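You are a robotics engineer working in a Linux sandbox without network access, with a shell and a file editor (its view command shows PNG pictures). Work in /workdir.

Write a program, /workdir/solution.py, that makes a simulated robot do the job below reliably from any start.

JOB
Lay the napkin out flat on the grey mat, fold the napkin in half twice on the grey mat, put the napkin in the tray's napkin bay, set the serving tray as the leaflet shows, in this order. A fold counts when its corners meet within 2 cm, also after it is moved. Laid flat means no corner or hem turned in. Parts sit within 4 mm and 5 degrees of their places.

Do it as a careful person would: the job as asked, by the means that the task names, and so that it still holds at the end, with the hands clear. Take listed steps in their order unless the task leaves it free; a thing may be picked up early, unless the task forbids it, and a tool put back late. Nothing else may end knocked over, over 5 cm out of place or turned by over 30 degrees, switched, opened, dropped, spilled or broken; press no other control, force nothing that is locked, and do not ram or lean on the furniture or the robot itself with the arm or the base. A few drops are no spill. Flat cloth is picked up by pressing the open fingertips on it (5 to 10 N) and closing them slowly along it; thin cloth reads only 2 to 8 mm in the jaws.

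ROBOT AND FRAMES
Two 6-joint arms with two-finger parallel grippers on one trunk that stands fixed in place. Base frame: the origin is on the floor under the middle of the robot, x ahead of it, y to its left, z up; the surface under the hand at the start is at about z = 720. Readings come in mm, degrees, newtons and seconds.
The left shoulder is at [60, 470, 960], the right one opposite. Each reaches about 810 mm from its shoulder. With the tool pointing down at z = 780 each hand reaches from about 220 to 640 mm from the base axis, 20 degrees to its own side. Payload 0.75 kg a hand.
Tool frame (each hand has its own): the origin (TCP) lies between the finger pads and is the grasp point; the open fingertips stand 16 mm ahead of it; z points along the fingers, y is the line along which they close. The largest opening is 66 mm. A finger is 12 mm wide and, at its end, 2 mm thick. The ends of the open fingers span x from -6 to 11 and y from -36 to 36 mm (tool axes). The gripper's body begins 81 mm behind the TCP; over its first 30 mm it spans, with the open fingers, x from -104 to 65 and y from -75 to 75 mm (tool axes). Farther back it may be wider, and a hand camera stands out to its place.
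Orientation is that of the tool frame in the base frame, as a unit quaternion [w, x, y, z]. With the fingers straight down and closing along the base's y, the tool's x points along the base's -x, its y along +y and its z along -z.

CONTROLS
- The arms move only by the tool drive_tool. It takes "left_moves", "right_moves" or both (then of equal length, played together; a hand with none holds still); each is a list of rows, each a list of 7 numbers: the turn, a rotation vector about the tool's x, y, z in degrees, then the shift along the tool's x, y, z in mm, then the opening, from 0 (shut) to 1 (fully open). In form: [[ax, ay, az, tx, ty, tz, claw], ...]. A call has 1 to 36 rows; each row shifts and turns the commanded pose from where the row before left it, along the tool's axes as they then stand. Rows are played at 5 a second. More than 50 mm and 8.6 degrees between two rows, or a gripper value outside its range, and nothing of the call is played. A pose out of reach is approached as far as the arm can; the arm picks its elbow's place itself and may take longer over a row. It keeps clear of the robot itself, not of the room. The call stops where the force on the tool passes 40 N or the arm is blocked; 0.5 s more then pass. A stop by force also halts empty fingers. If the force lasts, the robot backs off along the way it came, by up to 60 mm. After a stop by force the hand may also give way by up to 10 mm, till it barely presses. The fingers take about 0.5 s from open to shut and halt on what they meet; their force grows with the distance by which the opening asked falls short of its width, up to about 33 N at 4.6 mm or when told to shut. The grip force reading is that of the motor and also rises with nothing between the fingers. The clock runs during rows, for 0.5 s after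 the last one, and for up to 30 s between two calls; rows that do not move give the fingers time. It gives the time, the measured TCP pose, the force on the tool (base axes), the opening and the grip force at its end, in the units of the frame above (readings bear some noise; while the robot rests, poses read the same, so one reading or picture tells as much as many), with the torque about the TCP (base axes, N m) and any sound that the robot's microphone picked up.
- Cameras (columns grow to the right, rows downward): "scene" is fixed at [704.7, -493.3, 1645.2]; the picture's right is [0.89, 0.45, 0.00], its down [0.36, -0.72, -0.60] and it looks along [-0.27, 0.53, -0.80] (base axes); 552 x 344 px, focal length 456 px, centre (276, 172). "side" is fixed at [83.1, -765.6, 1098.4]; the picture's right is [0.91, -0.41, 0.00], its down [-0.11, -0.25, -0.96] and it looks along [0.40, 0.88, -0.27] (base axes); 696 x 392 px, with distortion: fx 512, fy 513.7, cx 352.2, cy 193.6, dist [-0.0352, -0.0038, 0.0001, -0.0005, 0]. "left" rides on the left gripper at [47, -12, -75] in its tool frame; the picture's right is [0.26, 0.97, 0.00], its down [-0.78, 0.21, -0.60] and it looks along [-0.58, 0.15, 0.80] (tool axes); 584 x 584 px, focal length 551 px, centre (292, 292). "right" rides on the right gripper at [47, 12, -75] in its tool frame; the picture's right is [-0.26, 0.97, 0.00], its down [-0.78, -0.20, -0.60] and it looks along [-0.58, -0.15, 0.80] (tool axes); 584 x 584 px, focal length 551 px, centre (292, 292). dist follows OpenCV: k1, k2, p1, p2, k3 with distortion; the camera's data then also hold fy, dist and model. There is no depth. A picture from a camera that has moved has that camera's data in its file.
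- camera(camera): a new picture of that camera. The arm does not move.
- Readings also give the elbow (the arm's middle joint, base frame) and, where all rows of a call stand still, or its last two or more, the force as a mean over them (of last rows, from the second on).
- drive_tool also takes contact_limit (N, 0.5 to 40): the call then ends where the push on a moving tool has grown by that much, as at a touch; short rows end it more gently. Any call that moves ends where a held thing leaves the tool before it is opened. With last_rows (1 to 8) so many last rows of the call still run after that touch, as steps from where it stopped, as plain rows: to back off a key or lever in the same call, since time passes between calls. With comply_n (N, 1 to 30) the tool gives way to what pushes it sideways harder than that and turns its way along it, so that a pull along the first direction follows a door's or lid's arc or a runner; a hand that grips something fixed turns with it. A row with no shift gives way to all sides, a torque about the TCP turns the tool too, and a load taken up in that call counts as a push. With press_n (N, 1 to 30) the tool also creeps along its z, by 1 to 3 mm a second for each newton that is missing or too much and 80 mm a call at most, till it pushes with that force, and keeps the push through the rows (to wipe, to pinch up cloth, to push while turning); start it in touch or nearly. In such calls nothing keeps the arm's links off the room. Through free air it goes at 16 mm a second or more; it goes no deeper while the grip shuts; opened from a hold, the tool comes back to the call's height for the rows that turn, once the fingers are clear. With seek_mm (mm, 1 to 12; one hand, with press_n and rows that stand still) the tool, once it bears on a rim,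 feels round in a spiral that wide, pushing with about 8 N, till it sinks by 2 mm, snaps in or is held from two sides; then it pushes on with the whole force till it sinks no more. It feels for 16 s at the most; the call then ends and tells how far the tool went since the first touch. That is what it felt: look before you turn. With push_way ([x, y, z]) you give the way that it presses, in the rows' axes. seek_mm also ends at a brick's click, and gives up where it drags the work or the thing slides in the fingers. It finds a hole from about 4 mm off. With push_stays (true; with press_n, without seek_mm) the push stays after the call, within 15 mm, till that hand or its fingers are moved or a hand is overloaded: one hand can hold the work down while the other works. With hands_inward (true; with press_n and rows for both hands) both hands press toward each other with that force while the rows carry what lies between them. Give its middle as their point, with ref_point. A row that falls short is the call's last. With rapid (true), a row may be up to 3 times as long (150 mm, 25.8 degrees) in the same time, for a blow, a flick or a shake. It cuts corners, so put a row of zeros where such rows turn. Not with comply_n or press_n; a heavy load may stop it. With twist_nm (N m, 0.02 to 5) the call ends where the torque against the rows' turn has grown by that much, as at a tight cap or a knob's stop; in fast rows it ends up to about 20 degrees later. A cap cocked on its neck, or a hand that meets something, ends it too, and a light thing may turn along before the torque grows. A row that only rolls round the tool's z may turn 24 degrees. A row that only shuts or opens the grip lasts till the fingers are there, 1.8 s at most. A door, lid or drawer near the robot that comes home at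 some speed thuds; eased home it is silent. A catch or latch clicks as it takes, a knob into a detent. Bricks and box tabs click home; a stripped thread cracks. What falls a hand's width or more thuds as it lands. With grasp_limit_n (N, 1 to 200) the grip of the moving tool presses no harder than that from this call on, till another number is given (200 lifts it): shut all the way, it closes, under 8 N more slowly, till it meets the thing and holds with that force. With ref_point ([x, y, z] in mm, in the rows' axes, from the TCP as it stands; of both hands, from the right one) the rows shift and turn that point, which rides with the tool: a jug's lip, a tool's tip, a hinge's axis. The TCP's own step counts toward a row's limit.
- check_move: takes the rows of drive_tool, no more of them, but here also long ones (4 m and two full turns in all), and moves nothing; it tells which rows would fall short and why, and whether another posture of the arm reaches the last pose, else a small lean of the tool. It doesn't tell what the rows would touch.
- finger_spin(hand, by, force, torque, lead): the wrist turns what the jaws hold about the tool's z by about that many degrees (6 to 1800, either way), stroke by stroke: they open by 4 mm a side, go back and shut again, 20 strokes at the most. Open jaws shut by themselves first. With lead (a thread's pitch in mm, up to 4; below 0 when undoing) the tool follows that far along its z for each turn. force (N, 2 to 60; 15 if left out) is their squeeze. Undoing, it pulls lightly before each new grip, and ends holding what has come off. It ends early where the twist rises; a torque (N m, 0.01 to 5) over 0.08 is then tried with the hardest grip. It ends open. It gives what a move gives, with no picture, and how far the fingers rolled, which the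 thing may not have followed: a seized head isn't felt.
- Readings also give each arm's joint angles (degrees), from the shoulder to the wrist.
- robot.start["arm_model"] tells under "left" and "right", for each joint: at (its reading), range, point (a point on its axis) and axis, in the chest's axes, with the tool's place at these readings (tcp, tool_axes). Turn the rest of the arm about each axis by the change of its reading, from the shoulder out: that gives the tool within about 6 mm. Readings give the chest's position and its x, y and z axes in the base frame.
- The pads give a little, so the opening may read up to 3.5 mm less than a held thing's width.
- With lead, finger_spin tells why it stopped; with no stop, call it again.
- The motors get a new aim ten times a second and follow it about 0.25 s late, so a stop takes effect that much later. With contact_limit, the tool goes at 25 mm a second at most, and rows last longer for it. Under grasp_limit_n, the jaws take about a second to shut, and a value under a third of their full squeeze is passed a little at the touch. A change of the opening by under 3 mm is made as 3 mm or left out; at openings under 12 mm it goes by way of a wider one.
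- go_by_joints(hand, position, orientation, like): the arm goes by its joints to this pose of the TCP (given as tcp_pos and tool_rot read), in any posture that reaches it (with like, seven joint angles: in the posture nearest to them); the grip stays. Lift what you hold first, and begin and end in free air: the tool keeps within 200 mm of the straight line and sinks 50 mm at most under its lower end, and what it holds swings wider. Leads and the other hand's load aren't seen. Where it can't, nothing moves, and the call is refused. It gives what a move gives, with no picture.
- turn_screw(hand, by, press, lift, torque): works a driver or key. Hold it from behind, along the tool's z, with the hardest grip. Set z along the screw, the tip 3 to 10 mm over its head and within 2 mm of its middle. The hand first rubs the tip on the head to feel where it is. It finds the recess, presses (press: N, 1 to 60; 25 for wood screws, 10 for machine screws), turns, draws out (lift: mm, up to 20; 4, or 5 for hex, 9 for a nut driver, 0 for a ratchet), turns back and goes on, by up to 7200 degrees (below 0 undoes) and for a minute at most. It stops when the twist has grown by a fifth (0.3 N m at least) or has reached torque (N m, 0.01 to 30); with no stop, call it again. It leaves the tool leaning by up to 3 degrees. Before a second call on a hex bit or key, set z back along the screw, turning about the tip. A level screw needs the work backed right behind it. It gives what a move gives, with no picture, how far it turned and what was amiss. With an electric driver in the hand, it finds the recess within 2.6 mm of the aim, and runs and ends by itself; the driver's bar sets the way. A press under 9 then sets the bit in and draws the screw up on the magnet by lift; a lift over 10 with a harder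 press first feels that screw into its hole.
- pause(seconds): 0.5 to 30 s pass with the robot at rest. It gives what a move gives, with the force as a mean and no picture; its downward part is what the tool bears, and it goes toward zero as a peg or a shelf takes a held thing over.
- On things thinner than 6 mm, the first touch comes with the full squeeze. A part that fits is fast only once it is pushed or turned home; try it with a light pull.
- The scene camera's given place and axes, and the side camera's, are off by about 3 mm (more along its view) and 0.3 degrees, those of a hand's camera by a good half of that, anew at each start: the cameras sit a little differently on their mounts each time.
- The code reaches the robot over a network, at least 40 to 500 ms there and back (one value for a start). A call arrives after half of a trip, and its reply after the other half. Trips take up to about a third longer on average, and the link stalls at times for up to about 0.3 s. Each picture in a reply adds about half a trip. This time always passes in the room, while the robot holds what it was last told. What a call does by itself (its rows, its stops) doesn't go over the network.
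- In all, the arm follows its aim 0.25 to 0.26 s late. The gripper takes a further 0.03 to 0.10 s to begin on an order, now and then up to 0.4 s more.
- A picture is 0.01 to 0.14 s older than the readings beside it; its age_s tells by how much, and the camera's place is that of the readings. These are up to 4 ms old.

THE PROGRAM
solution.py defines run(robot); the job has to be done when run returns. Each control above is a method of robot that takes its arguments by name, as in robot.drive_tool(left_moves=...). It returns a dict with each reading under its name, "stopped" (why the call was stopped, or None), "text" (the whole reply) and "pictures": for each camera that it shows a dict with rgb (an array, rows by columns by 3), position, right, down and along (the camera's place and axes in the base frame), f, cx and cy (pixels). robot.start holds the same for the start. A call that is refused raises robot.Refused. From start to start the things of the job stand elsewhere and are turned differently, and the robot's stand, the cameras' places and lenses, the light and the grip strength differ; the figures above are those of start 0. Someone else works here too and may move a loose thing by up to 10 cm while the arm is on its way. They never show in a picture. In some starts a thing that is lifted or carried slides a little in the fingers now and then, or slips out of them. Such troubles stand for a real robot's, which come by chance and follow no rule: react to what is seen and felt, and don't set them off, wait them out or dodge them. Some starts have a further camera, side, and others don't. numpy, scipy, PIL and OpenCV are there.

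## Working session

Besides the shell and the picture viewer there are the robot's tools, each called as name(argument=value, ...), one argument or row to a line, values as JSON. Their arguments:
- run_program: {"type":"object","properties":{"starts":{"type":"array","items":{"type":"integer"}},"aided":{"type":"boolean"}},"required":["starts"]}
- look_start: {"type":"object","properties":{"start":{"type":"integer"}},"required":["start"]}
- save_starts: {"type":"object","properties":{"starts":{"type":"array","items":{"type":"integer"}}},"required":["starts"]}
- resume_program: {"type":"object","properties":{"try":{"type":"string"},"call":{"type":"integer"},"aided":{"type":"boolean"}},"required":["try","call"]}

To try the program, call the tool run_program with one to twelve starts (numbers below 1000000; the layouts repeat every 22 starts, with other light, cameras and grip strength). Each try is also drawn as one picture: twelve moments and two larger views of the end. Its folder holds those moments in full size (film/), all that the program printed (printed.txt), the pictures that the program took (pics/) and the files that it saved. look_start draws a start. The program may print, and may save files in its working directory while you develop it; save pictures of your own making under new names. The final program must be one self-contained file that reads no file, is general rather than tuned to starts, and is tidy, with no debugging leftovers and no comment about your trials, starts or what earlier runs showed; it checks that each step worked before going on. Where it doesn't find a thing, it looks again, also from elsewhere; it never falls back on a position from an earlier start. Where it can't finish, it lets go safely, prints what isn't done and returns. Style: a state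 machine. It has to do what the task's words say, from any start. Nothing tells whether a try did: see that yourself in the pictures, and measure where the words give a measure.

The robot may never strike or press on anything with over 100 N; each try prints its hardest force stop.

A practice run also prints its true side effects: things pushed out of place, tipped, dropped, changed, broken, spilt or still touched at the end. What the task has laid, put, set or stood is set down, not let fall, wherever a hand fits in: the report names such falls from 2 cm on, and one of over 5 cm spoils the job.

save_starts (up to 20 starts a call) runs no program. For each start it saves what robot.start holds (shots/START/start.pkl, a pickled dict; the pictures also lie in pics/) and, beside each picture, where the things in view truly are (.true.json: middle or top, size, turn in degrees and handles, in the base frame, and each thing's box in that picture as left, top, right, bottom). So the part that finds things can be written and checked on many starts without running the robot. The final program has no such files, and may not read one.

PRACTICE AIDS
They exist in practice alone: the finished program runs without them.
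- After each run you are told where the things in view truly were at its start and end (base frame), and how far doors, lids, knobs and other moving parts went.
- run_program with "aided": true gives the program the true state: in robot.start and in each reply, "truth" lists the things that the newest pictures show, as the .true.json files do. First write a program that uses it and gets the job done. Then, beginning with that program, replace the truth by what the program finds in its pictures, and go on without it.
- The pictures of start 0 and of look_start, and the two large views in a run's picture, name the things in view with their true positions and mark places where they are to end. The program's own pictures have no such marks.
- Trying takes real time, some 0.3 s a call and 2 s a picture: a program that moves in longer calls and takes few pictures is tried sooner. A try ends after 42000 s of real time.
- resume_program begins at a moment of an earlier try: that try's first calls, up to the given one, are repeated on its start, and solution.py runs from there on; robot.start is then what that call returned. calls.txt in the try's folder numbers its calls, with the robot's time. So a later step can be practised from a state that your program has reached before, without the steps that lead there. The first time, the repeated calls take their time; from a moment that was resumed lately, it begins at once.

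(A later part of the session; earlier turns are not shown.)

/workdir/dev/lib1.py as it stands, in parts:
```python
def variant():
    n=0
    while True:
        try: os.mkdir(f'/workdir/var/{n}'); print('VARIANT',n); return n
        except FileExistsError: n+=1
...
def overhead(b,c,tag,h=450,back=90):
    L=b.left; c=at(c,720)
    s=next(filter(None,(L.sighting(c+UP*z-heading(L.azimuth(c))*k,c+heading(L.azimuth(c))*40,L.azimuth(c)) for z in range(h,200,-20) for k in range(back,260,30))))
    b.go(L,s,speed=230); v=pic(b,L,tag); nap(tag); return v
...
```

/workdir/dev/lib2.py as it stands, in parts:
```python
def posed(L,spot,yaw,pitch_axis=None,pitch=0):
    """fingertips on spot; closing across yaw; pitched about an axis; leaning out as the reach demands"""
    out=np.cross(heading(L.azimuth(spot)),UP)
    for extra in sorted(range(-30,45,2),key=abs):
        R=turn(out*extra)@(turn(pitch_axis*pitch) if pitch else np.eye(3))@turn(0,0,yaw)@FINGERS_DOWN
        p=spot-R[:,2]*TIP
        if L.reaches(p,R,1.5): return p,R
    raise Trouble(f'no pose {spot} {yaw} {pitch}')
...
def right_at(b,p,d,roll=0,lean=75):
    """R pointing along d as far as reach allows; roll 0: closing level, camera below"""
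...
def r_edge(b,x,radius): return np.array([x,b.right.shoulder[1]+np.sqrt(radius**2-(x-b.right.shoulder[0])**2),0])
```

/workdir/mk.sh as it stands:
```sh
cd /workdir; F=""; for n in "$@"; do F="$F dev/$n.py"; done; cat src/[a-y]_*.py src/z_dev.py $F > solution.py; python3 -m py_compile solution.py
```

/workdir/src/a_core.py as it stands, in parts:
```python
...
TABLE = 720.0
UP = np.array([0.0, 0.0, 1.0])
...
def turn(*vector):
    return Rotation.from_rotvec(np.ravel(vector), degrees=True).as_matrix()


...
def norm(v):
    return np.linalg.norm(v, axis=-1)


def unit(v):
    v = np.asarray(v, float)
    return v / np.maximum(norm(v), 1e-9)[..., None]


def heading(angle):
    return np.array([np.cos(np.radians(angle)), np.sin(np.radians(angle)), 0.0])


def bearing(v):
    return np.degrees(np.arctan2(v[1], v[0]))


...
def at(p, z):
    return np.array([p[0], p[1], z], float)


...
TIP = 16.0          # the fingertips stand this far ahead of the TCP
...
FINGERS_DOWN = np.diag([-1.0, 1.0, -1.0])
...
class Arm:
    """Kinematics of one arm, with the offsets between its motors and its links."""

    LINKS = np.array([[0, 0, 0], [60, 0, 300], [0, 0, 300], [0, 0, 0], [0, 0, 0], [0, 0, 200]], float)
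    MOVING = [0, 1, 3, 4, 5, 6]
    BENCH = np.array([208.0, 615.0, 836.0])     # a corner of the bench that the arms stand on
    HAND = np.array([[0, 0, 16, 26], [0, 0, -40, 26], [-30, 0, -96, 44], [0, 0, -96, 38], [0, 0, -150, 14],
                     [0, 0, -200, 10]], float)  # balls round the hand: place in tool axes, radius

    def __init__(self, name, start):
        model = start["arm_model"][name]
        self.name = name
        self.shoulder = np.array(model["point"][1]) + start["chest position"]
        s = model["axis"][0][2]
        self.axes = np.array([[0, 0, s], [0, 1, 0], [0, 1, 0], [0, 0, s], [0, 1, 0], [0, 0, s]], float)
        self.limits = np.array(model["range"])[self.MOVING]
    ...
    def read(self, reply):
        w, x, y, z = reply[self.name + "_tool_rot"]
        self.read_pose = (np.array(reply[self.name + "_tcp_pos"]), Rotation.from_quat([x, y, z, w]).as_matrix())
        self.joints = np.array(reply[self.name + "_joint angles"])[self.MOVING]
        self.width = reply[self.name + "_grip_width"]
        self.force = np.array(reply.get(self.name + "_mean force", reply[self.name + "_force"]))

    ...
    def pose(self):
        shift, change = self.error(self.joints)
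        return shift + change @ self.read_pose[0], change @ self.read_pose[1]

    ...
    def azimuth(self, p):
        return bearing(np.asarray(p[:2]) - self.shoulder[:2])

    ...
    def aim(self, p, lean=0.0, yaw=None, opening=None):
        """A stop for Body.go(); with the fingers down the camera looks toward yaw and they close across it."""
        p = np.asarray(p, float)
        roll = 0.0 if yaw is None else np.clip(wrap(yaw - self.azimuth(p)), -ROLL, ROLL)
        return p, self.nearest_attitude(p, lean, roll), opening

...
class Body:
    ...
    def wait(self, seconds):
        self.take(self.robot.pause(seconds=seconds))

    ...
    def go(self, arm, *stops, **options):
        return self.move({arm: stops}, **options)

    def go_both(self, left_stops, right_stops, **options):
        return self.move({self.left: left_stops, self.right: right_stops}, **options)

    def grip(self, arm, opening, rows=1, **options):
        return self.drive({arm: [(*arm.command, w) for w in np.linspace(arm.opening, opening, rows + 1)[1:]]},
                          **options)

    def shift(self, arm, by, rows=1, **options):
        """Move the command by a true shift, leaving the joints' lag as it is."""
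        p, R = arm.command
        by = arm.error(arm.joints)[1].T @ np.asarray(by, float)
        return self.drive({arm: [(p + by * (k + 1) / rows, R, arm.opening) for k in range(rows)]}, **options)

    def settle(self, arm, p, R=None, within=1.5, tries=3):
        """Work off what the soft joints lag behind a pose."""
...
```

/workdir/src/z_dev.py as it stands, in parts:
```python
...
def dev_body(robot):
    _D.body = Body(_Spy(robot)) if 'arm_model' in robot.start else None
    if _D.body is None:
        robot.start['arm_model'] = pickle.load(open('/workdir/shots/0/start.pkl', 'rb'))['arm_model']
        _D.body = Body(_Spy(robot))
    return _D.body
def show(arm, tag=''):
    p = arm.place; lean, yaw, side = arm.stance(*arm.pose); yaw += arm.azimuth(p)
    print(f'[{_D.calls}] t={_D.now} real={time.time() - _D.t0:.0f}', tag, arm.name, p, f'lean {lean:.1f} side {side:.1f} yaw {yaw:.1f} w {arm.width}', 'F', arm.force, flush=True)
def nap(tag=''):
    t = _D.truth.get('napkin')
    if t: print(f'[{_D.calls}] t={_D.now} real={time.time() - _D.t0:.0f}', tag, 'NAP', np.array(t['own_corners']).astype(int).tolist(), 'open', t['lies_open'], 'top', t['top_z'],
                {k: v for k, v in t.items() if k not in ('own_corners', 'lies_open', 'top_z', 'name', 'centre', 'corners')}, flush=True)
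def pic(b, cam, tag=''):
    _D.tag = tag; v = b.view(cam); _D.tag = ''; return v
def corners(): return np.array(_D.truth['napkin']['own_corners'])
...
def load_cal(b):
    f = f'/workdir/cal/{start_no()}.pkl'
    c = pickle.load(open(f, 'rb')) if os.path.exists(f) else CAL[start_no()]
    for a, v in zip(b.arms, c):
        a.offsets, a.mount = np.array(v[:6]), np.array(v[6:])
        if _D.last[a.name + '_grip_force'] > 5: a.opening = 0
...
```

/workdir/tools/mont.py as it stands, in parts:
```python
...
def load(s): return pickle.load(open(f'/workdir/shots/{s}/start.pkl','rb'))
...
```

resume_program(
  try="036_start10",
  call=71,
  aided=true,
)

```text
start 10: the program ran to its end; ended at 205 s after 40 calls; force stops 0; side effects: none; picture: runs/058_start10/film.png
truly, at the start (base frame, mm): napkin middle [393.0, 200.0, 747.0], its own corners [[318.0, 310.0, 727.0], [327.0, 138.0, 727.0], [386.0, 191.0, 797.0], [496.0, 282.0, 727.0]], 21% lying open; grey mat top [518.0, 570.0, 720.0], turned -90.0 degrees; tray's napkin bay top [384.0, 209.0, 726.0], turned -98.0 degrees; serving tray middle [423.0, 203.0, 730.0], turned -98.0 degrees; oil cruet middle [350.0, -143.0, 767.0], turned 151.0 degrees; yellow stopper middle [411.0, -47.0, 733.0], turned -2.0 degrees; salt pot middle [269.0, -73.0, 743.0], turned 100.0 degrees; blue lid middle [573.0, -166.0, 732.0], turned -26.0 degrees; oregano pot middle [427.0, -177.0, 743.0], turned 14.0 degrees; green lid middle [478.0, -9.0, 732.0], turned 55.0 degrees; pepper pot middle [255.0, -151.0, 743.0], turned -120.0 degrees; black lid middle [566.0, -64.0, 732.0], turned -8.0 degrees; brown carton back wall middle [368.0, -665.0, 731.0], turned to 178.0 degrees (shut 90.0, open 0.0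); brown carton back top flap middle [454.0, -665.0, 731.0], turned to 0.0 degrees (shut 90.0, open 0.0); brown carton right wall middle [368.0, -700.0, 724.0], turned to 2.0 degrees (shut 90.0, open 0.0); brown carton back bottom flap middle [281.0, -665.0, 731.0], turned to 0.0 degrees (shut 90.0, open 0.0)
truly, at the end (base frame, mm): napkin middle [346.0, 541.0, 722.0], its own corners [[349.0, 325.0, 753.0], [380.0, 352.0, 721.0], [460.0, 718.0, 721.0], [513.0, 651.0, 721.0]], 53% lying open; grey mat top [518.0, 570.0, 720.0], turned -90.0 degrees; tray's napkin bay top [384.0, 209.0, 726.0], turned -98.0 degrees; serving tray middle [423.0, 203.0, 730.0], turned -98.0 degrees; oil cruet middle [350.0, -143.0, 767.0], turned 151.0 degrees; yellow stopper middle [411.0, -47.0, 733.0], turned -2.0 degrees; salt pot middle [269.0, -73.0, 743.0], turned 100.0 degrees; blue lid middle [573.0, -166.0, 732.0], turned -26.0 degrees; oregano pot middle [427.0, -177.0, 743.0], turned 14.0 degrees; green lid middle [478.0, -9.0, 732.0], turned 55.0 degrees; pepper pot middle [255.0, -151.0, 743.0], turned -120.0 degrees; black lid middle [566.0, -64.0, 732.0], turned -8.0 degrees; tray leaflet middle [766.0, 28.0, 853.0], turned -89.0 degrees
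truly, parts that move: brown carton back wall turns from 90 (shut) to 0 (open) degrees: 178 at the start, 178 to 178 on the way, 178 at the end; brown carton back top flap turns from 90 (shut) to 0 (open) degrees: 0 at the start, 0 to 0 on the way, 0 at the end; brown carton right wall turns from 90 (shut) to 0 (open) degrees: 2 at the start, 2 to 2 on the way, 2 at the end; brown carton back bottom flap turns from 90 (shut) to 0 (open) degrees: 0 at the start, 0 to 0 on the way, 0 at the end; brown carton left bottom flap turns from 90 (shut) to 0 (open) degrees: 0 at the start, 0 to 0 on the way, 0 at the end; brown carton left wall turns from 90 (shut) to 0 (open) degrees: 2 at the start, 2 to 2 on the way, 2 at the end
tilts [0.67, -0.0, -0.0] 0.29 w 4.2 off [ 8. -1.  4.]
L tips [419.8 205.  903.3]
[11] t=154.8 real=68 lifted NAP [[416, 138, 766], [411, 188, 728], [295, 479, 721], [597, 439, 721]] open 0.5 top 922.0 {}
[15] t=159.7 real=86 taken right [416.9 203.9 882.4] lean 78.0 side 24.0 yaw 79.3 w 1.7 F [-3.  -5.7  3. ]
[19] t=166.6 real=110 tent NAP [[395, 138, 763], [412, 183, 732], [294, 477, 721], [597, 431, 721]] open 0.49 top 922.0 {}
hem 306.4718584144391 [445.5 454.  721. ]
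tilts [-0.4, 0.0, 0.0] -0.39 w 1.7 off [ 3. -1.  1.]
[28] t=182.4 real=171 hang NAP [[501, 99, 776], [494, 150, 759], [506, 516, 792], [532, 453, 726]] open 0.1 top 943.0 {}
   SHORT 29 left hand  row 17 (row 17: the arm can't take that pose from this posture; short by 20.0 mm and 2.0 degrees)
[31] t=188.4 real=200 laid NAP [[397, 158, 727], [426, 202, 727], [466, 565, 721], [521, 504, 721]] open 0.43 top 828.0 {}
[31] t=188.4 real=200  left [323.3 553.  751.1] lean 22.8 side -9.4 yaw 91.5 w 1.7 F [ 1.7 -7.4  3.9]
[31] t=188.4 real=200  right [325.6 226.  814.6] lean 69.1 side 20.9 yaw 166.6 w 1.7 F [-0.6  7.7  0.2]
[[ 1.  -0.2  0.1]
 [-0.1 -0.3  0.9]
 [-0.2 -0.9 -0.3]]
   SHORT 32 right hand row 1 (row 1: the arm can't take that pose from this posture; short by 0.0 mm and 4.0 degrees)
[34] t=193.2 real=221 dropped NAP [[372, 179, 727], [403, 218, 727], [464, 579, 721], [522, 515, 721]] open 0.51 top 748.0 {}
   SHORT 35 left hand  row 8 (row 8: the arm can't take that pose from this posture; short by 16.0 mm and 3.0 degrees)
[40] t=204.8 real=254 strip NAP [[349, 325, 753], [380, 352, 721], [460, 718, 721], [513, 651, 721]] open 0.53 top 753.0 {}
```

```bash
cd /workdir && python3 tools/tag.py "[58]" "['near!','at!','tent','hang','laid','dropped','strip']" 380 "(200,760,200,760)" 4
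```

```text
(no output)
```

View /workdir/view/m.png

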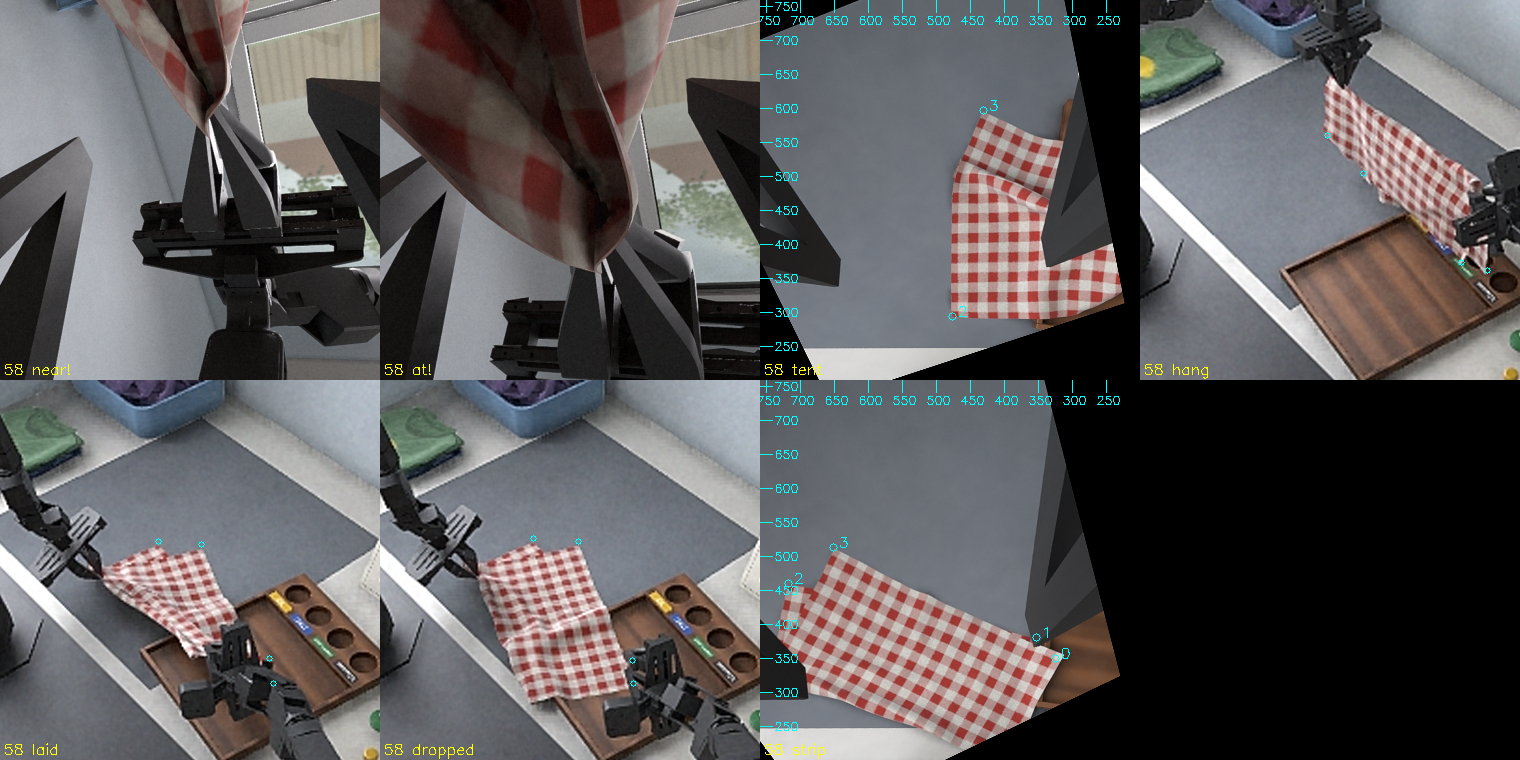

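```bash
cd /workdir && cat >> dev/lib2.py <<'E'
def tips(arm): p,R=arm.pose; return p+R[:,2]*TIP
def press_at(b,arm,p,R,opening,force=8,within=1.5):
    spot=at(p,TABLE); tip=spot-R[:,2]*TIP; way=[float(v) for v in R.T@-UP]; P=dict(press_n=force,push_way=way)
    b.go(arm,(tip+UP*50,R,opening),(tip+UP*12,R,opening),speed=150); miss=np.zeros(3); twist=np.zeros(3); log=[]
    for k in range(4):
        b.settle(arm,tip+UP*7-miss,turn(twist)@R,tries=2,within=1.0); before=tips(arm)-spot
        b.grip(arm,opening,4,**P); off=at(tips(arm)-spot,0); y=arm.pose[1][:,1]; tilt=np.degrees(np.arcsin(y[2]))
        log.append((before.round(1).tolist(),off[:2].round(1).tolist(),round(float(tilt),2)))
        if k==3 or abs(off@y)<within and norm(off)<5 and abs(tilt)<0.4: break
        miss=off-at(before,0); twist=twist+unit(np.cross(UP,y))*tilt
        b.shift(arm,UP*14,rows=2)
    print('press',log); return P
def pinch3(b,arm,p,R,opening=36,force=8,within=1.5):
    P=press_at(b,arm,p,R,opening,force,within); b.grip(arm,0,8,**P); print('  w',arm.width,'off',(tips(arm)-at(p,TABLE)).round(1))
def flat_corners():
    c=corners().astype(float)
    for k in range(4):
        if c[k,2]>730: c[k]=c[(k+1)%4]+c[(k+3)%4]-c[(k+2)%4]
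    return c
E
cat > dev/e28.py <<'E'
def run(robot):
    b=dev_body(robot); L,R=b.arms; load_cal(b); v=variant(); pic(b,'scene'); c=flat_corners()
    m=(c[0]+c[1])/2; m2=(c[2]+c[3])/2; d=unit(at(m2-m,0)); yaw=bearing(-d)
    if v==2:
        pinch3(b,L,m2-d*14,turn(0,0,bearing(d))@FINGERS_DOWN); b.grip(L,14,2); b.go(L,(L.place+UP*70,None,None))
    pinch3(b,L,m+d*14,turn(0,0,yaw)@turn(0,-15,0)@FINGERS_DOWN); pic(b,'scene'); c=corners(); print('sides',norm(c[:2,:2]-tips(L)[:2]))
    s=next(s for s in range(0,400,2) if norm((m-d*s-R.shoulder)[:2])<750)
    H=at(m-d*s,846); A=turn(0,0,yaw)@turn(0,-35,0)@FINGERS_DOWN; g=H-UP*22; gp,gR=right_at(b,g,90,lean=72); z=gR[:,2]; print('H',H)
    A0=L.pose[1]; o=A0[:,2]*TIP
    way=[(at(m,760)-o,A0,None),(at(H,762)-o,A0,None)] if v!=1 else [(at(m,800)-o,A0,None),(at(m-d*40,846)-o,A0,None)]
    b.go_both(way+[(H-A[:,2]*TIP,A,None)],[(g-z*150,gR,66),(g-z*120,gR,66),(g-z*90,gR,66)],speed=110)
    b.settle(L,H-A[:,2]*TIP,tries=1); g=tips(L)-UP*20
    b.go(R,(g-z*8,gR,66),speed=100); b.settle(R,g-z*3,tries=1); pic(b,R,'at!'); b.grip(R,0,2); show(R,'taken')
    b.grip(L,40,2); b.go(L,(L.place+UP*60+[0,40,0],None,66)); overhead(b,(450,470),'tent',h=480); c=corners(); print('hem',norm(c[3]-c[2]),'sides',norm(c[:2]-R.place))
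    pic(b,'scene','s')
E
sh mk.sh lib1 lib2 e28; rm -rf var; mkdir var; for i in 0 1 2; do python3 tools/dry.py 42 0 2>&1 | grep -v "NAP\|press\| w 1" | cut -c1-150 | tail -4; done; rm -rf var; mkdir var
python3 - <<'E'
import json,glob
rows=set()
for s in range(22):
    T={}
    for f in glob.glob(f'/workdir/shots/{s}/pics/*.true.json'):
        d=json.load(open(f))
        for t in (d if isinstance(d,list) else d.get('things',d.get('truth',[]))): T[t['name']]=t
    g=T.get('grey mat',{}); t=T['serving tray']
    print(s,g.get('top',g.get('centre')),t['centre'][:2],t['yaw'],end=' | ')
E
```

```text
VARIANT 0
sides [186.7 177.6]
H [482.  148.3 846. ]
hem 372.90749523172633 sides [324.1 319.5]
VARIANT 1
sides [186.7 177.6]
H [482.  148.3 846. ]
hem 372.90749523172633 sides [324.1 319.5]
VARIANT 2
sides [186.7 177.6]
H [482.  148.3 846. ]
hem 372.90749523172633 sides [324.1 319.5]
0 [468.0, 520.0, 720.0] [363.0, 120.0] -102.0 | 1 [518.0, 370.0, 720.0] [437.0, -3.0] -96.0 | 2 [518.0, 370.0, 720.0] [405.0, 19.0] -85.0 | 3 [568.0, 320.0, 720.0] [489.0, -79.0] -96.0 | 4 [568.0, 320.0, 720.0] [456.0, -64.0] -89.0 | 5 [568.0, 520.0, 720.0] [442.0, 171.0] -87.0 | 6 [518.0, 370.0, 720.0] [385.0, -20.0] -89.0 | 7 [518.0, 370.0, 720.0] [412.0, 0.0] -97.0 | 8 [518.0, 570.0, 720.0] [441.0, 173.0] -85.0 | 9 [568.0, 420.0, 720.0] [480.0, 34.0] -90.0 | 10 [518.0, 570.0, 720.0] [423.0, 203.0] -98.0 | 11 [568.0, 420.0, 720.0] [483.0, 54.0] -89.0 | 12 [568.0, 320.0, 720.0] [500.0, -50.0] -96.0 | 13 [568.0, 420.0, 720.0] [484.0, 20.0] -94.0 | 14 [568.0, 420.0, 720.0] [444.0, 77.0] -95.0 | 15 [568.0, 420.0, 720.0] [493.0, 75.0] -103.0 | 16 [518.0, 370.0, 720.0] [416.0, 41.0] -106.0 | 17 [468.0, 420.0, 720.0] [383.0, 30.0] -104.0 | 18 [468.0, 520.0, 720.0] [379.0, 175.0] -81.0 | 19 [568.0, 520.0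, 720.0] [450.0, 149.0] -97.0 | 20 [518.0, 370.0, 720.0] [433.0, -13.0] -100.0 | 21 [568.0, 420.0, 720.0] [439.0, 90.0] -87.0 | 
```

resume_program(
  try="036_start10",
  call=71,
  aided=true,
)

```text
start 10: the program ran to its end; ended at 178 s after 26 calls; force stops 0; side effects: table napkin is still touched; picture: runs/059_start10/film.png
truly, at the start (base frame, mm): napkin middle [393.0, 200.0, 747.0], its own corners [[318.0, 310.0, 727.0], [327.0, 138.0, 727.0], [386.0, 191.0, 797.0], [496.0, 282.0, 727.0]], 21% lying open; grey mat top [518.0, 570.0, 720.0], turned -90.0 degrees; tray's napkin bay top [384.0, 209.0, 726.0], turned -98.0 degrees; serving tray middle [423.0, 203.0, 730.0], turned -98.0 degrees; oil cruet middle [350.0, -143.0, 767.0], turned 151.0 degrees; yellow stopper middle [411.0, -47.0, 733.0], turned -2.0 degrees; salt pot middle [269.0, -73.0, 743.0], turned 100.0 degrees; blue lid middle [573.0, -166.0, 732.0], turned -26.0 degrees; oregano pot middle [427.0, -177.0, 743.0], turned 14.0 degrees; green lid middle [478.0, -9.0, 732.0], turned 55.0 degrees; pepper pot middle [255.0, -151.0, 743.0], turned -120.0 degrees; black lid middle [566.0, -64.0, 732.0], turned -8.0 degrees; brown carton back wall middle [368.0, -665.0, 731.0], turned to 178.0 degrees (shut 90.0, open 0.0); brown carton back top flap middle [454.0, -665.0, 731.0], turned to 0.0 degrees (shut 90.0, open 0.0); brown carton right wall middle [368.0, -700.0, 724.0], turned to 2.0 degrees (shut 90.0, open 0.0); brown carton back bottom flap middle [281.0, -665.0, 731.0], turned to 0.0 degrees (shut 90.0, open 0.0)
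truly, at the end (base frame, mm): napkin middle [478.0, 302.0, 746.0], its own corners [[533.0, 203.0, 741.0], [390.0, 201.0, 741.0], [287.0, 449.0, 721.0], [655.0, 468.0, 721.0]], 68% lying open; grey mat top [518.0, 570.0, 720.0], turned -90.0 degrees; tray's napkin bay top [384.0, 209.0, 726.0], turned -98.0 degrees; serving tray middle [423.0, 203.0, 730.0], turned -98.0 degrees; oil cruet middle [350.0, -143.0, 767.0], turned 151.0 degrees; yellow stopper middle [411.0, -47.0, 733.0], turned -2.0 degrees; salt pot middle [269.0, -73.0, 743.0], turned 100.0 degrees; blue lid middle [573.0, -166.0, 732.0], turned -26.0 degrees; oregano pot middle [427.0, -177.0, 743.0], turned 14.0 degrees; green lid middle [478.0, -9.0, 732.0], turned 55.0 degrees; pepper pot middle [255.0, -151.0, 743.0], turned -120.0 degrees; black lid middle [566.0, -64.0, 732.0], turned -8.0 degrees; tray leaflet middle [766.0, 28.0, 853.0], turned -89.0 degrees
truly, parts that move: brown carton back wall turns from 90 (shut) to 0 (open) degrees: 178 at the start, 178 to 178 on the way, 178 at the end; brown carton back top flap turns from 90 (shut) to 0 (open) degrees: 0 at the start, 0 to 0 on the way, 0 at the end; brown carton right wall turns from 90 (shut) to 0 (open) degrees: 2 at the start, 2 to 2 on the way, 2 at the end; brown carton back bottom flap turns from 90 (shut) to 0 (open) degrees: 0 at the start, 0 to 0 on the way, 0 at the end; brown carton left bottom flap turns from 90 (shut) to 0 (open) degrees: 0 at the start, 0 to 0 on the way, 0 at the end; brown carton left wall turns from 90 (shut) to 0 (open) degrees: 2 at the start, 2 to 2 on the way, 2 at the end
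VARIANT 0
press [([1.4, 0.6, 6.3], [3.3, -1.2], 0.54), ([-1.8, 1.6, 8.1], [2.2, 2.2], 0.65), ([-5.4, 0.4, 8.4], [-0.5, -1.2], -0.03)]
  w 2.2 off [ 2.9 -1.6  3.7]
sides [170.1 162.2]
H [482.  148.3 846. ]
[21] t=171.1 real=83 taken right [477.8 145.5 818.4] lean 69.6 side 16.2 yaw 68.9 w 2.0 F [-3.1 -5.3  4.1]
[25] t=177.2 real=101 tent NAP [[533, 203, 741], [390, 201, 741], [287, 449, 721], [655, 468, 721]] open 0.68 top 854.0 {}
hem 368.4901626909462 sides [111.  126.7]
```

resume_program(
  try="036_start10",
  call=71,
  aided=true,
)

```text
start 10: the program ran to its end; ended at 176 s after 30 calls; force stops 0; side effects: table napkin is still touched; picture: runs/060_start10/film.png
truly, at the start (base frame, mm): napkin middle [393.0, 200.0, 747.0], its own corners [[318.0, 310.0, 727.0], [327.0, 138.0, 727.0], [386.0, 191.0, 797.0], [496.0, 282.0, 727.0]], 21% lying open; grey mat top [518.0, 570.0, 720.0], turned -90.0 degrees; tray's napkin bay top [384.0, 209.0, 726.0], turned -98.0 degrees; serving tray middle [423.0, 203.0, 730.0], turned -98.0 degrees; oil cruet middle [350.0, -143.0, 767.0], turned 151.0 degrees; yellow stopper middle [411.0, -47.0, 733.0], turned -2.0 degrees; salt pot middle [269.0, -73.0, 743.0], turned 100.0 degrees; blue lid middle [573.0, -166.0, 732.0], turned -26.0 degrees; oregano pot middle [427.0, -177.0, 743.0], turned 14.0 degrees; green lid middle [478.0, -9.0, 732.0], turned 55.0 degrees; pepper pot middle [255.0, -151.0, 743.0], turned -120.0 degrees; black lid middle [566.0, -64.0, 732.0], turned -8.0 degrees; brown carton back wall middle [368.0, -665.0, 731.0], turned to 178.0 degrees (shut 90.0, open 0.0); brown carton back top flap middle [454.0, -665.0, 731.0], turned to 0.0 degrees (shut 90.0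, open 0.0); brown carton right wall middle [368.0, -700.0, 724.0], turned to 2.0 degrees (shut 90.0, open 0.0); brown carton back bottom flap middle [281.0, -665.0, 731.0], turned to 0.0 degrees (shut 90.0, open 0.0)
truly, at the end (base frame, mm): napkin middle [477.0, 303.0, 747.0], its own corners [[473.0, 205.0, 736.0], [406.0, 219.0, 729.0], [294.0, 446.0, 721.0], [635.0, 479.0, 721.0]], 62% lying open; grey mat top [518.0, 570.0, 720.0], turned -90.0 degrees; tray's napkin bay top [384.0, 209.0, 726.0], turned -98.0 degrees; serving tray middle [423.0, 203.0, 730.0], turned -98.0 degrees; oil cruet middle [350.0, -143.0, 767.0], turned 151.0 degrees; yellow stopper middle [411.0, -47.0, 733.0], turned -2.0 degrees; salt pot middle [269.0, -73.0, 743.0], turned 100.0 degrees; blue lid middle [573.0, -166.0, 732.0], turned -26.0 degrees; oregano pot middle [427.0, -177.0, 743.0], turned 14.0 degrees; green lid middle [478.0, -9.0, 732.0], turned 55.0 degrees; pepper pot middle [255.0, -151.0, 743.0], turned -120.0 degrees; black lid middle [566.0, -64.0, 732.0], turned -8.0 degrees; tray leaflet middle [766.0, 28.0, 853.0], turned -89.0 degrees
truly, parts that move: brown carton back wall turns from 90 (shut) to 0 (open) degrees: 178 at the start, 178 to 178 on the way, 178 at the end; brown carton back top flap turns from 90 (shut) to 0 (open) degrees: 0 at the start, 0 to 0 on the way, 0 at the end; brown carton right wall turns from 90 (shut) to 0 (open) degrees: 2 at the start, 2 to 2 on the way, 2 at the end; brown carton back bottom flap turns from 90 (shut) to 0 (open) degrees: 0 at the start, 0 to 0 on the way, 0 at the end; brown carton left bottom flap turns from 90 (shut) to 0 (open) degrees: 0 at the start, 0 to 0 on the way, 0 at the end; brown carton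 left wall turns from 90 (shut) to 0 (open) degrees: 2 at the start, 2 to 2 on the way, 2 at the end
VARIANT 1
press [([2.1, -0.1, 6.8], [2.0, -0.6], 0.12), ([-1.0, -0.9, 7.2], [3.9, -0.1], 0.99), ([-5.7, -1.2, 7.9], [-2.3, -2.1], -0.3), ([-2.9, 1.2, 7.6], [2.2, 0.5], 0.58)]
  w 2.0 off [4.1 0.5 3.7]
sides [171.8 161.4]
H [482.  148.3 846. ]
[25] t=170.0 real=76 taken right [481.3 146.2 824.7] lean 69.7 side 16.8 yaw 68.9 w 2.2 F [-3.5 -6.9  5.2]
[29] t=176.1 real=93 tent NAP [[473, 205, 736], [406, 219, 729], [294, 446, 721], [635, 479, 721]] open 0.62 top 857.0 {}
hem 342.5930530527436 sides [105.7 140.3]
```

resume_program(
  try="036_start10",
  call=71,
  aided=true,
)

```text
start 10: the program ran to its end; ended at 207 s after 41 calls; force stops 0; side effects: table napkin is still touched; picture: runs/061_start10/film.png
truly, at the start (base frame, mm): napkin middle [393.0, 200.0, 747.0], its own corners [[318.0, 310.0, 727.0], [327.0, 138.0, 727.0], [386.0, 191.0, 797.0], [496.0, 282.0, 727.0]], 21% lying open; grey mat top [518.0, 570.0, 720.0], turned -90.0 degrees; tray's napkin bay top [384.0, 209.0, 726.0], turned -98.0 degrees; serving tray middle [423.0, 203.0, 730.0], turned -98.0 degrees; oil cruet middle [350.0, -143.0, 767.0], turned 151.0 degrees; yellow stopper middle [411.0, -47.0, 733.0], turned -2.0 degrees; salt pot middle [269.0, -73.0, 743.0], turned 100.0 degrees; blue lid middle [573.0, -166.0, 732.0], turned -26.0 degrees; oregano pot middle [427.0, -177.0, 743.0], turned 14.0 degrees; green lid middle [478.0, -9.0, 732.0], turned 55.0 degrees; pepper pot middle [255.0, -151.0, 743.0], turned -120.0 degrees; black lid middle [566.0, -64.0, 732.0], turned -8.0 degrees; brown carton back wall middle [368.0, -665.0, 731.0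], turned to 178.0 degrees (shut 90.0, open 0.0); brown carton back top flap middle [454.0, -665.0, 731.0], turned to 0.0 degrees (shut 90.0, open 0.0); brown carton right wall middle [368.0, -700.0, 724.0], turned to 2.0 degrees (shut 90.0, open 0.0); brown carton back bottom flap middle [281.0, -665.0, 731.0], turned to 0.0 degrees (shut 90.0, open 0.0)
truly, at the end (base frame, mm): napkin middle [479.0, 316.0, 745.0], its own corners [[562.0, 223.0, 732.0], [386.0, 217.0, 741.0], [292.0, 474.0, 721.0], [662.0, 478.0, 721.0]], 69% lying open; grey mat top [518.0, 570.0, 720.0], turned -90.0 degrees; tray's napkin bay top [384.0, 209.0, 726.0], turned -98.0 degrees; serving tray middle [423.0, 203.0, 730.0], turned -98.0 degrees; oil cruet middle [350.0, -143.0, 767.0], turned 151.0 degrees; yellow stopper middle [411.0, -47.0, 733.0], turned -2.0 degrees; salt pot middle [269.0, -73.0, 743.0], turned 100.0 degrees; blue lid middle [573.0, -166.0, 732.0], turned -26.0 degrees; oregano pot middle [427.0, -177.0, 743.0], turned 14.0 degrees; green lid middle [478.0, -9.0, 732.0], turned 55.0 degrees; pepper pot middle [255.0, -151.0, 743.0], turned -120.0 degrees; black lid middle [566.0, -64.0, 732.0], turned -8.0 degrees; tray leaflet middle [766.0, 28.0, 853.0], turned -89.0 degrees
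truly, parts that move: brown carton back wall turns from 90 (shut) to 0 (open) degrees: 178 at the start, 178 to 178 on the way, 178 at the end; brown carton back top flap turns from 90 (shut) to 0 (open) degrees: 0 at the start, 0 to 0 on the way, 0 at the end; brown carton right wall turns from 90 (shut) to 0 (open) degrees: 2 at the start, 2 to 2 on the way, 2 at the end; brown carton back bottom flap turns from 90 (shut) to 0 (open) degrees: 0 at the start, 0 to 0 on the way, 0 at the end; brown carton left bottom flap turns from 90 (shut) to 0 (open) degrees: 0 at the start, 0 to 0 on the way, 0 at the end; brown carton left wall turns from 90 (shut) to 0 (open) degrees: 2 at the start, 2 to 2 on the way, 2 at the end
VARIANT 2
press [([2.0, 2.5, 7.5], [2.3, 2.4], -0.48), ([-4.9, -2.7, 4.4], [0.4, 0.6], 0.16)]
  w 3.1 off [4.8 3.4 1.1]
press [([1.5, -0.8, 7.2], [2.5, -0.6], 0.35), ([-1.5, -0.4, 6.2], [2.2, -1.6], 0.43), ([-5.0, 1.1, 6.9], [-0.7, 1.2], 0.5), ([-5.7, 0.4, 8.2], [-1.1, 0.4], -0.43)]
  w 2.0 off [ 3.7 -0.5  3.4]
sides [168.1 164. ]
H [482.  148.3 846. ]
[36] t=200.8 real=140 taken right [476.8 147.8 822.6] lean 69.6 side 16.8 yaw 69.3 w 3.6 F [-4.2 -6.9  4.9]
[40] t=206.9 real=156 tent NAP [[562, 223, 732], [386, 217, 741], [292, 474, 721], [662, 478, 721]] open 0.69 top 852.0 {}
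hem 370.0216209899092 sides [145.2 140.6]
```

```bash
cd /workdir && python3 tools/tag.py "[59,60,61]" "['tent','s']" 300 "(230,730,100,600)" 6
```

```text
(no output)
```

View /workdir/view/m.png

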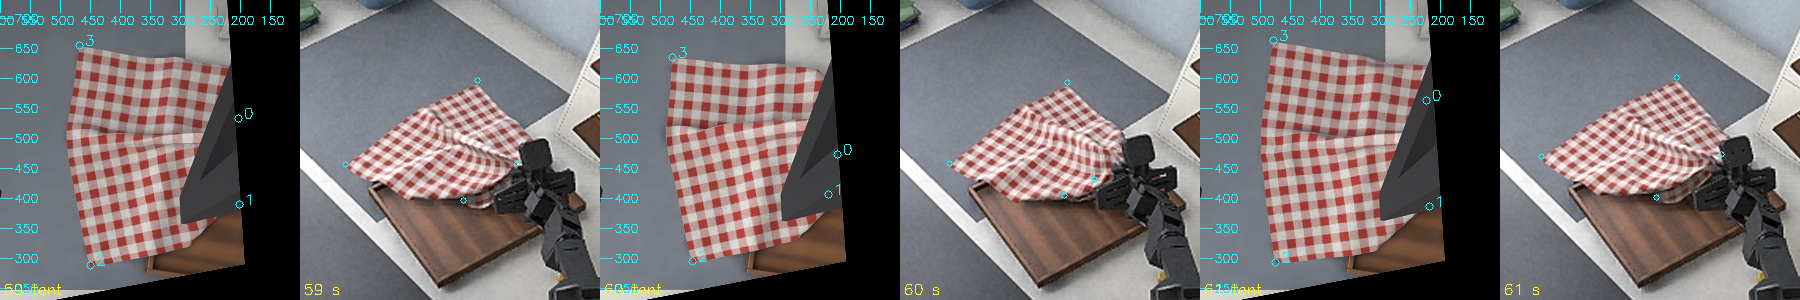

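```bash
cd /workdir && grep -A3 "press_n" runs/059_start10/text.txt | sed -n 1,4p | cut -c1-400; grep -i "commanded" runs/059_start10/text.txt | sort | uniq -c | cut -c1-200; python3 - <<'E'
s=open('src/a_core.py').read()
s=s.replace("""[0, 0, -150, 14],
                     [0, 0, -200, 10]], float)""","""[0, 0, -150, 14],
                     [0, 0, -200, 10], [0, 60, -96, 24], [0, -60, -96, 24]], float)""")
open('src/a_core.py','w').write(s)
s=open('dev/lib2.py').read()
s=s.replace("miss=np.zeros(3); twist=np.zeros(3); log=[]","miss=heading(arm.azimuth(spot))*2.5; twist=np.zeros(3); log=[]").replace("force=8,within=1.5","force=8,within=2.5")
open('dev/lib2.py','w').write(s)
E
cat > dev/e29.py <<'E'
def run(robot):
    b=dev_body(robot); L,R=b.arms; load_cal(b); pic(b,'scene'); c=corners()
    m=(c[2]+c[3])/2; e=unit(at(c[3]-c[2],0)); d=np.cross(UP,e); d*=np.sign(d[1]); m=m+d*22
    pinch3(b,L,m-d*16,turn(0,0,bearing(d))@FINGERS_DOWN); pic(b,'scene'); c=corners(); print('sides',norm(c[2:,:2]-tips(L)[:2]))
    span=372-16-14-6
    def both(x,rad,zr,zl,roll,pitch):
        pr=at(r_edge(b,x,rad),zr); dz=zr+25-zl; pl=at(pr+[0,np.sqrt(span**2-dz**2),0],zl)
        return (*posed(L,pl,90,np.array([0,-1.,0]),pitch),None),(*right_at(b,pr,90,roll,72),None)
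    S=[both(490,750,850,850,0,0),both(530,765,925,945,0,0)]; b.go_both([s[0] for s in S],[s[1] for s in S],speed=130); b.wait(1); pic(b,'scene','hang'); nap('hang')
    S=[both(505,765,890,905,-10,5),both(425,750,845,815,-45,25),both(340,735,805,738,-70,35)]
    b.go_both([s[0] for s in S],[s[1] for s in S],speed=130); pic(b,'scene','laid'); nap('laid'); show(L); show(R)
    b.grip(R,30,2); b.go(R,(R.place-R.pose[1][:,2]*70+UP*30,R.pose[1],None),R.aim((300,-50,950),60),speed=150); pic(b,'scene','dropped'); nap('dropped')
    b.go(L,(L.place+[60,170,3],L.pose[1],None),speed=100); b.grip(L,24,2); b.go(L,(L.place+[-25,0,20],None,None),(L.place+[-25,0,90],None,66),speed=120)
    overhead(b,(450,560),'strip',h=520,back=30)
E
sh mk.sh lib1 lib2 e29; python3 tools/dry.py 59 -1 2>&1 | grep -v "NAP\|press\| w 1" | cut -c1-150 | tail -8; tail -3 runs/059_start10/calls.txt | cut -c1-100
```

```text
--- 5 drive_tool [('left_moves', 4), ('press_n', 8), ('push_way', 3)]
time: 139.8
left_tcp_pos: [471.3, 400.9, 739.0]
left_tool_rot: [0.099, 0.673, 0.728, -0.087]
sides [181.9 186.8]
95 177.2 s drive_tool
96 177.3 s camera
97 177.4 s camera
```

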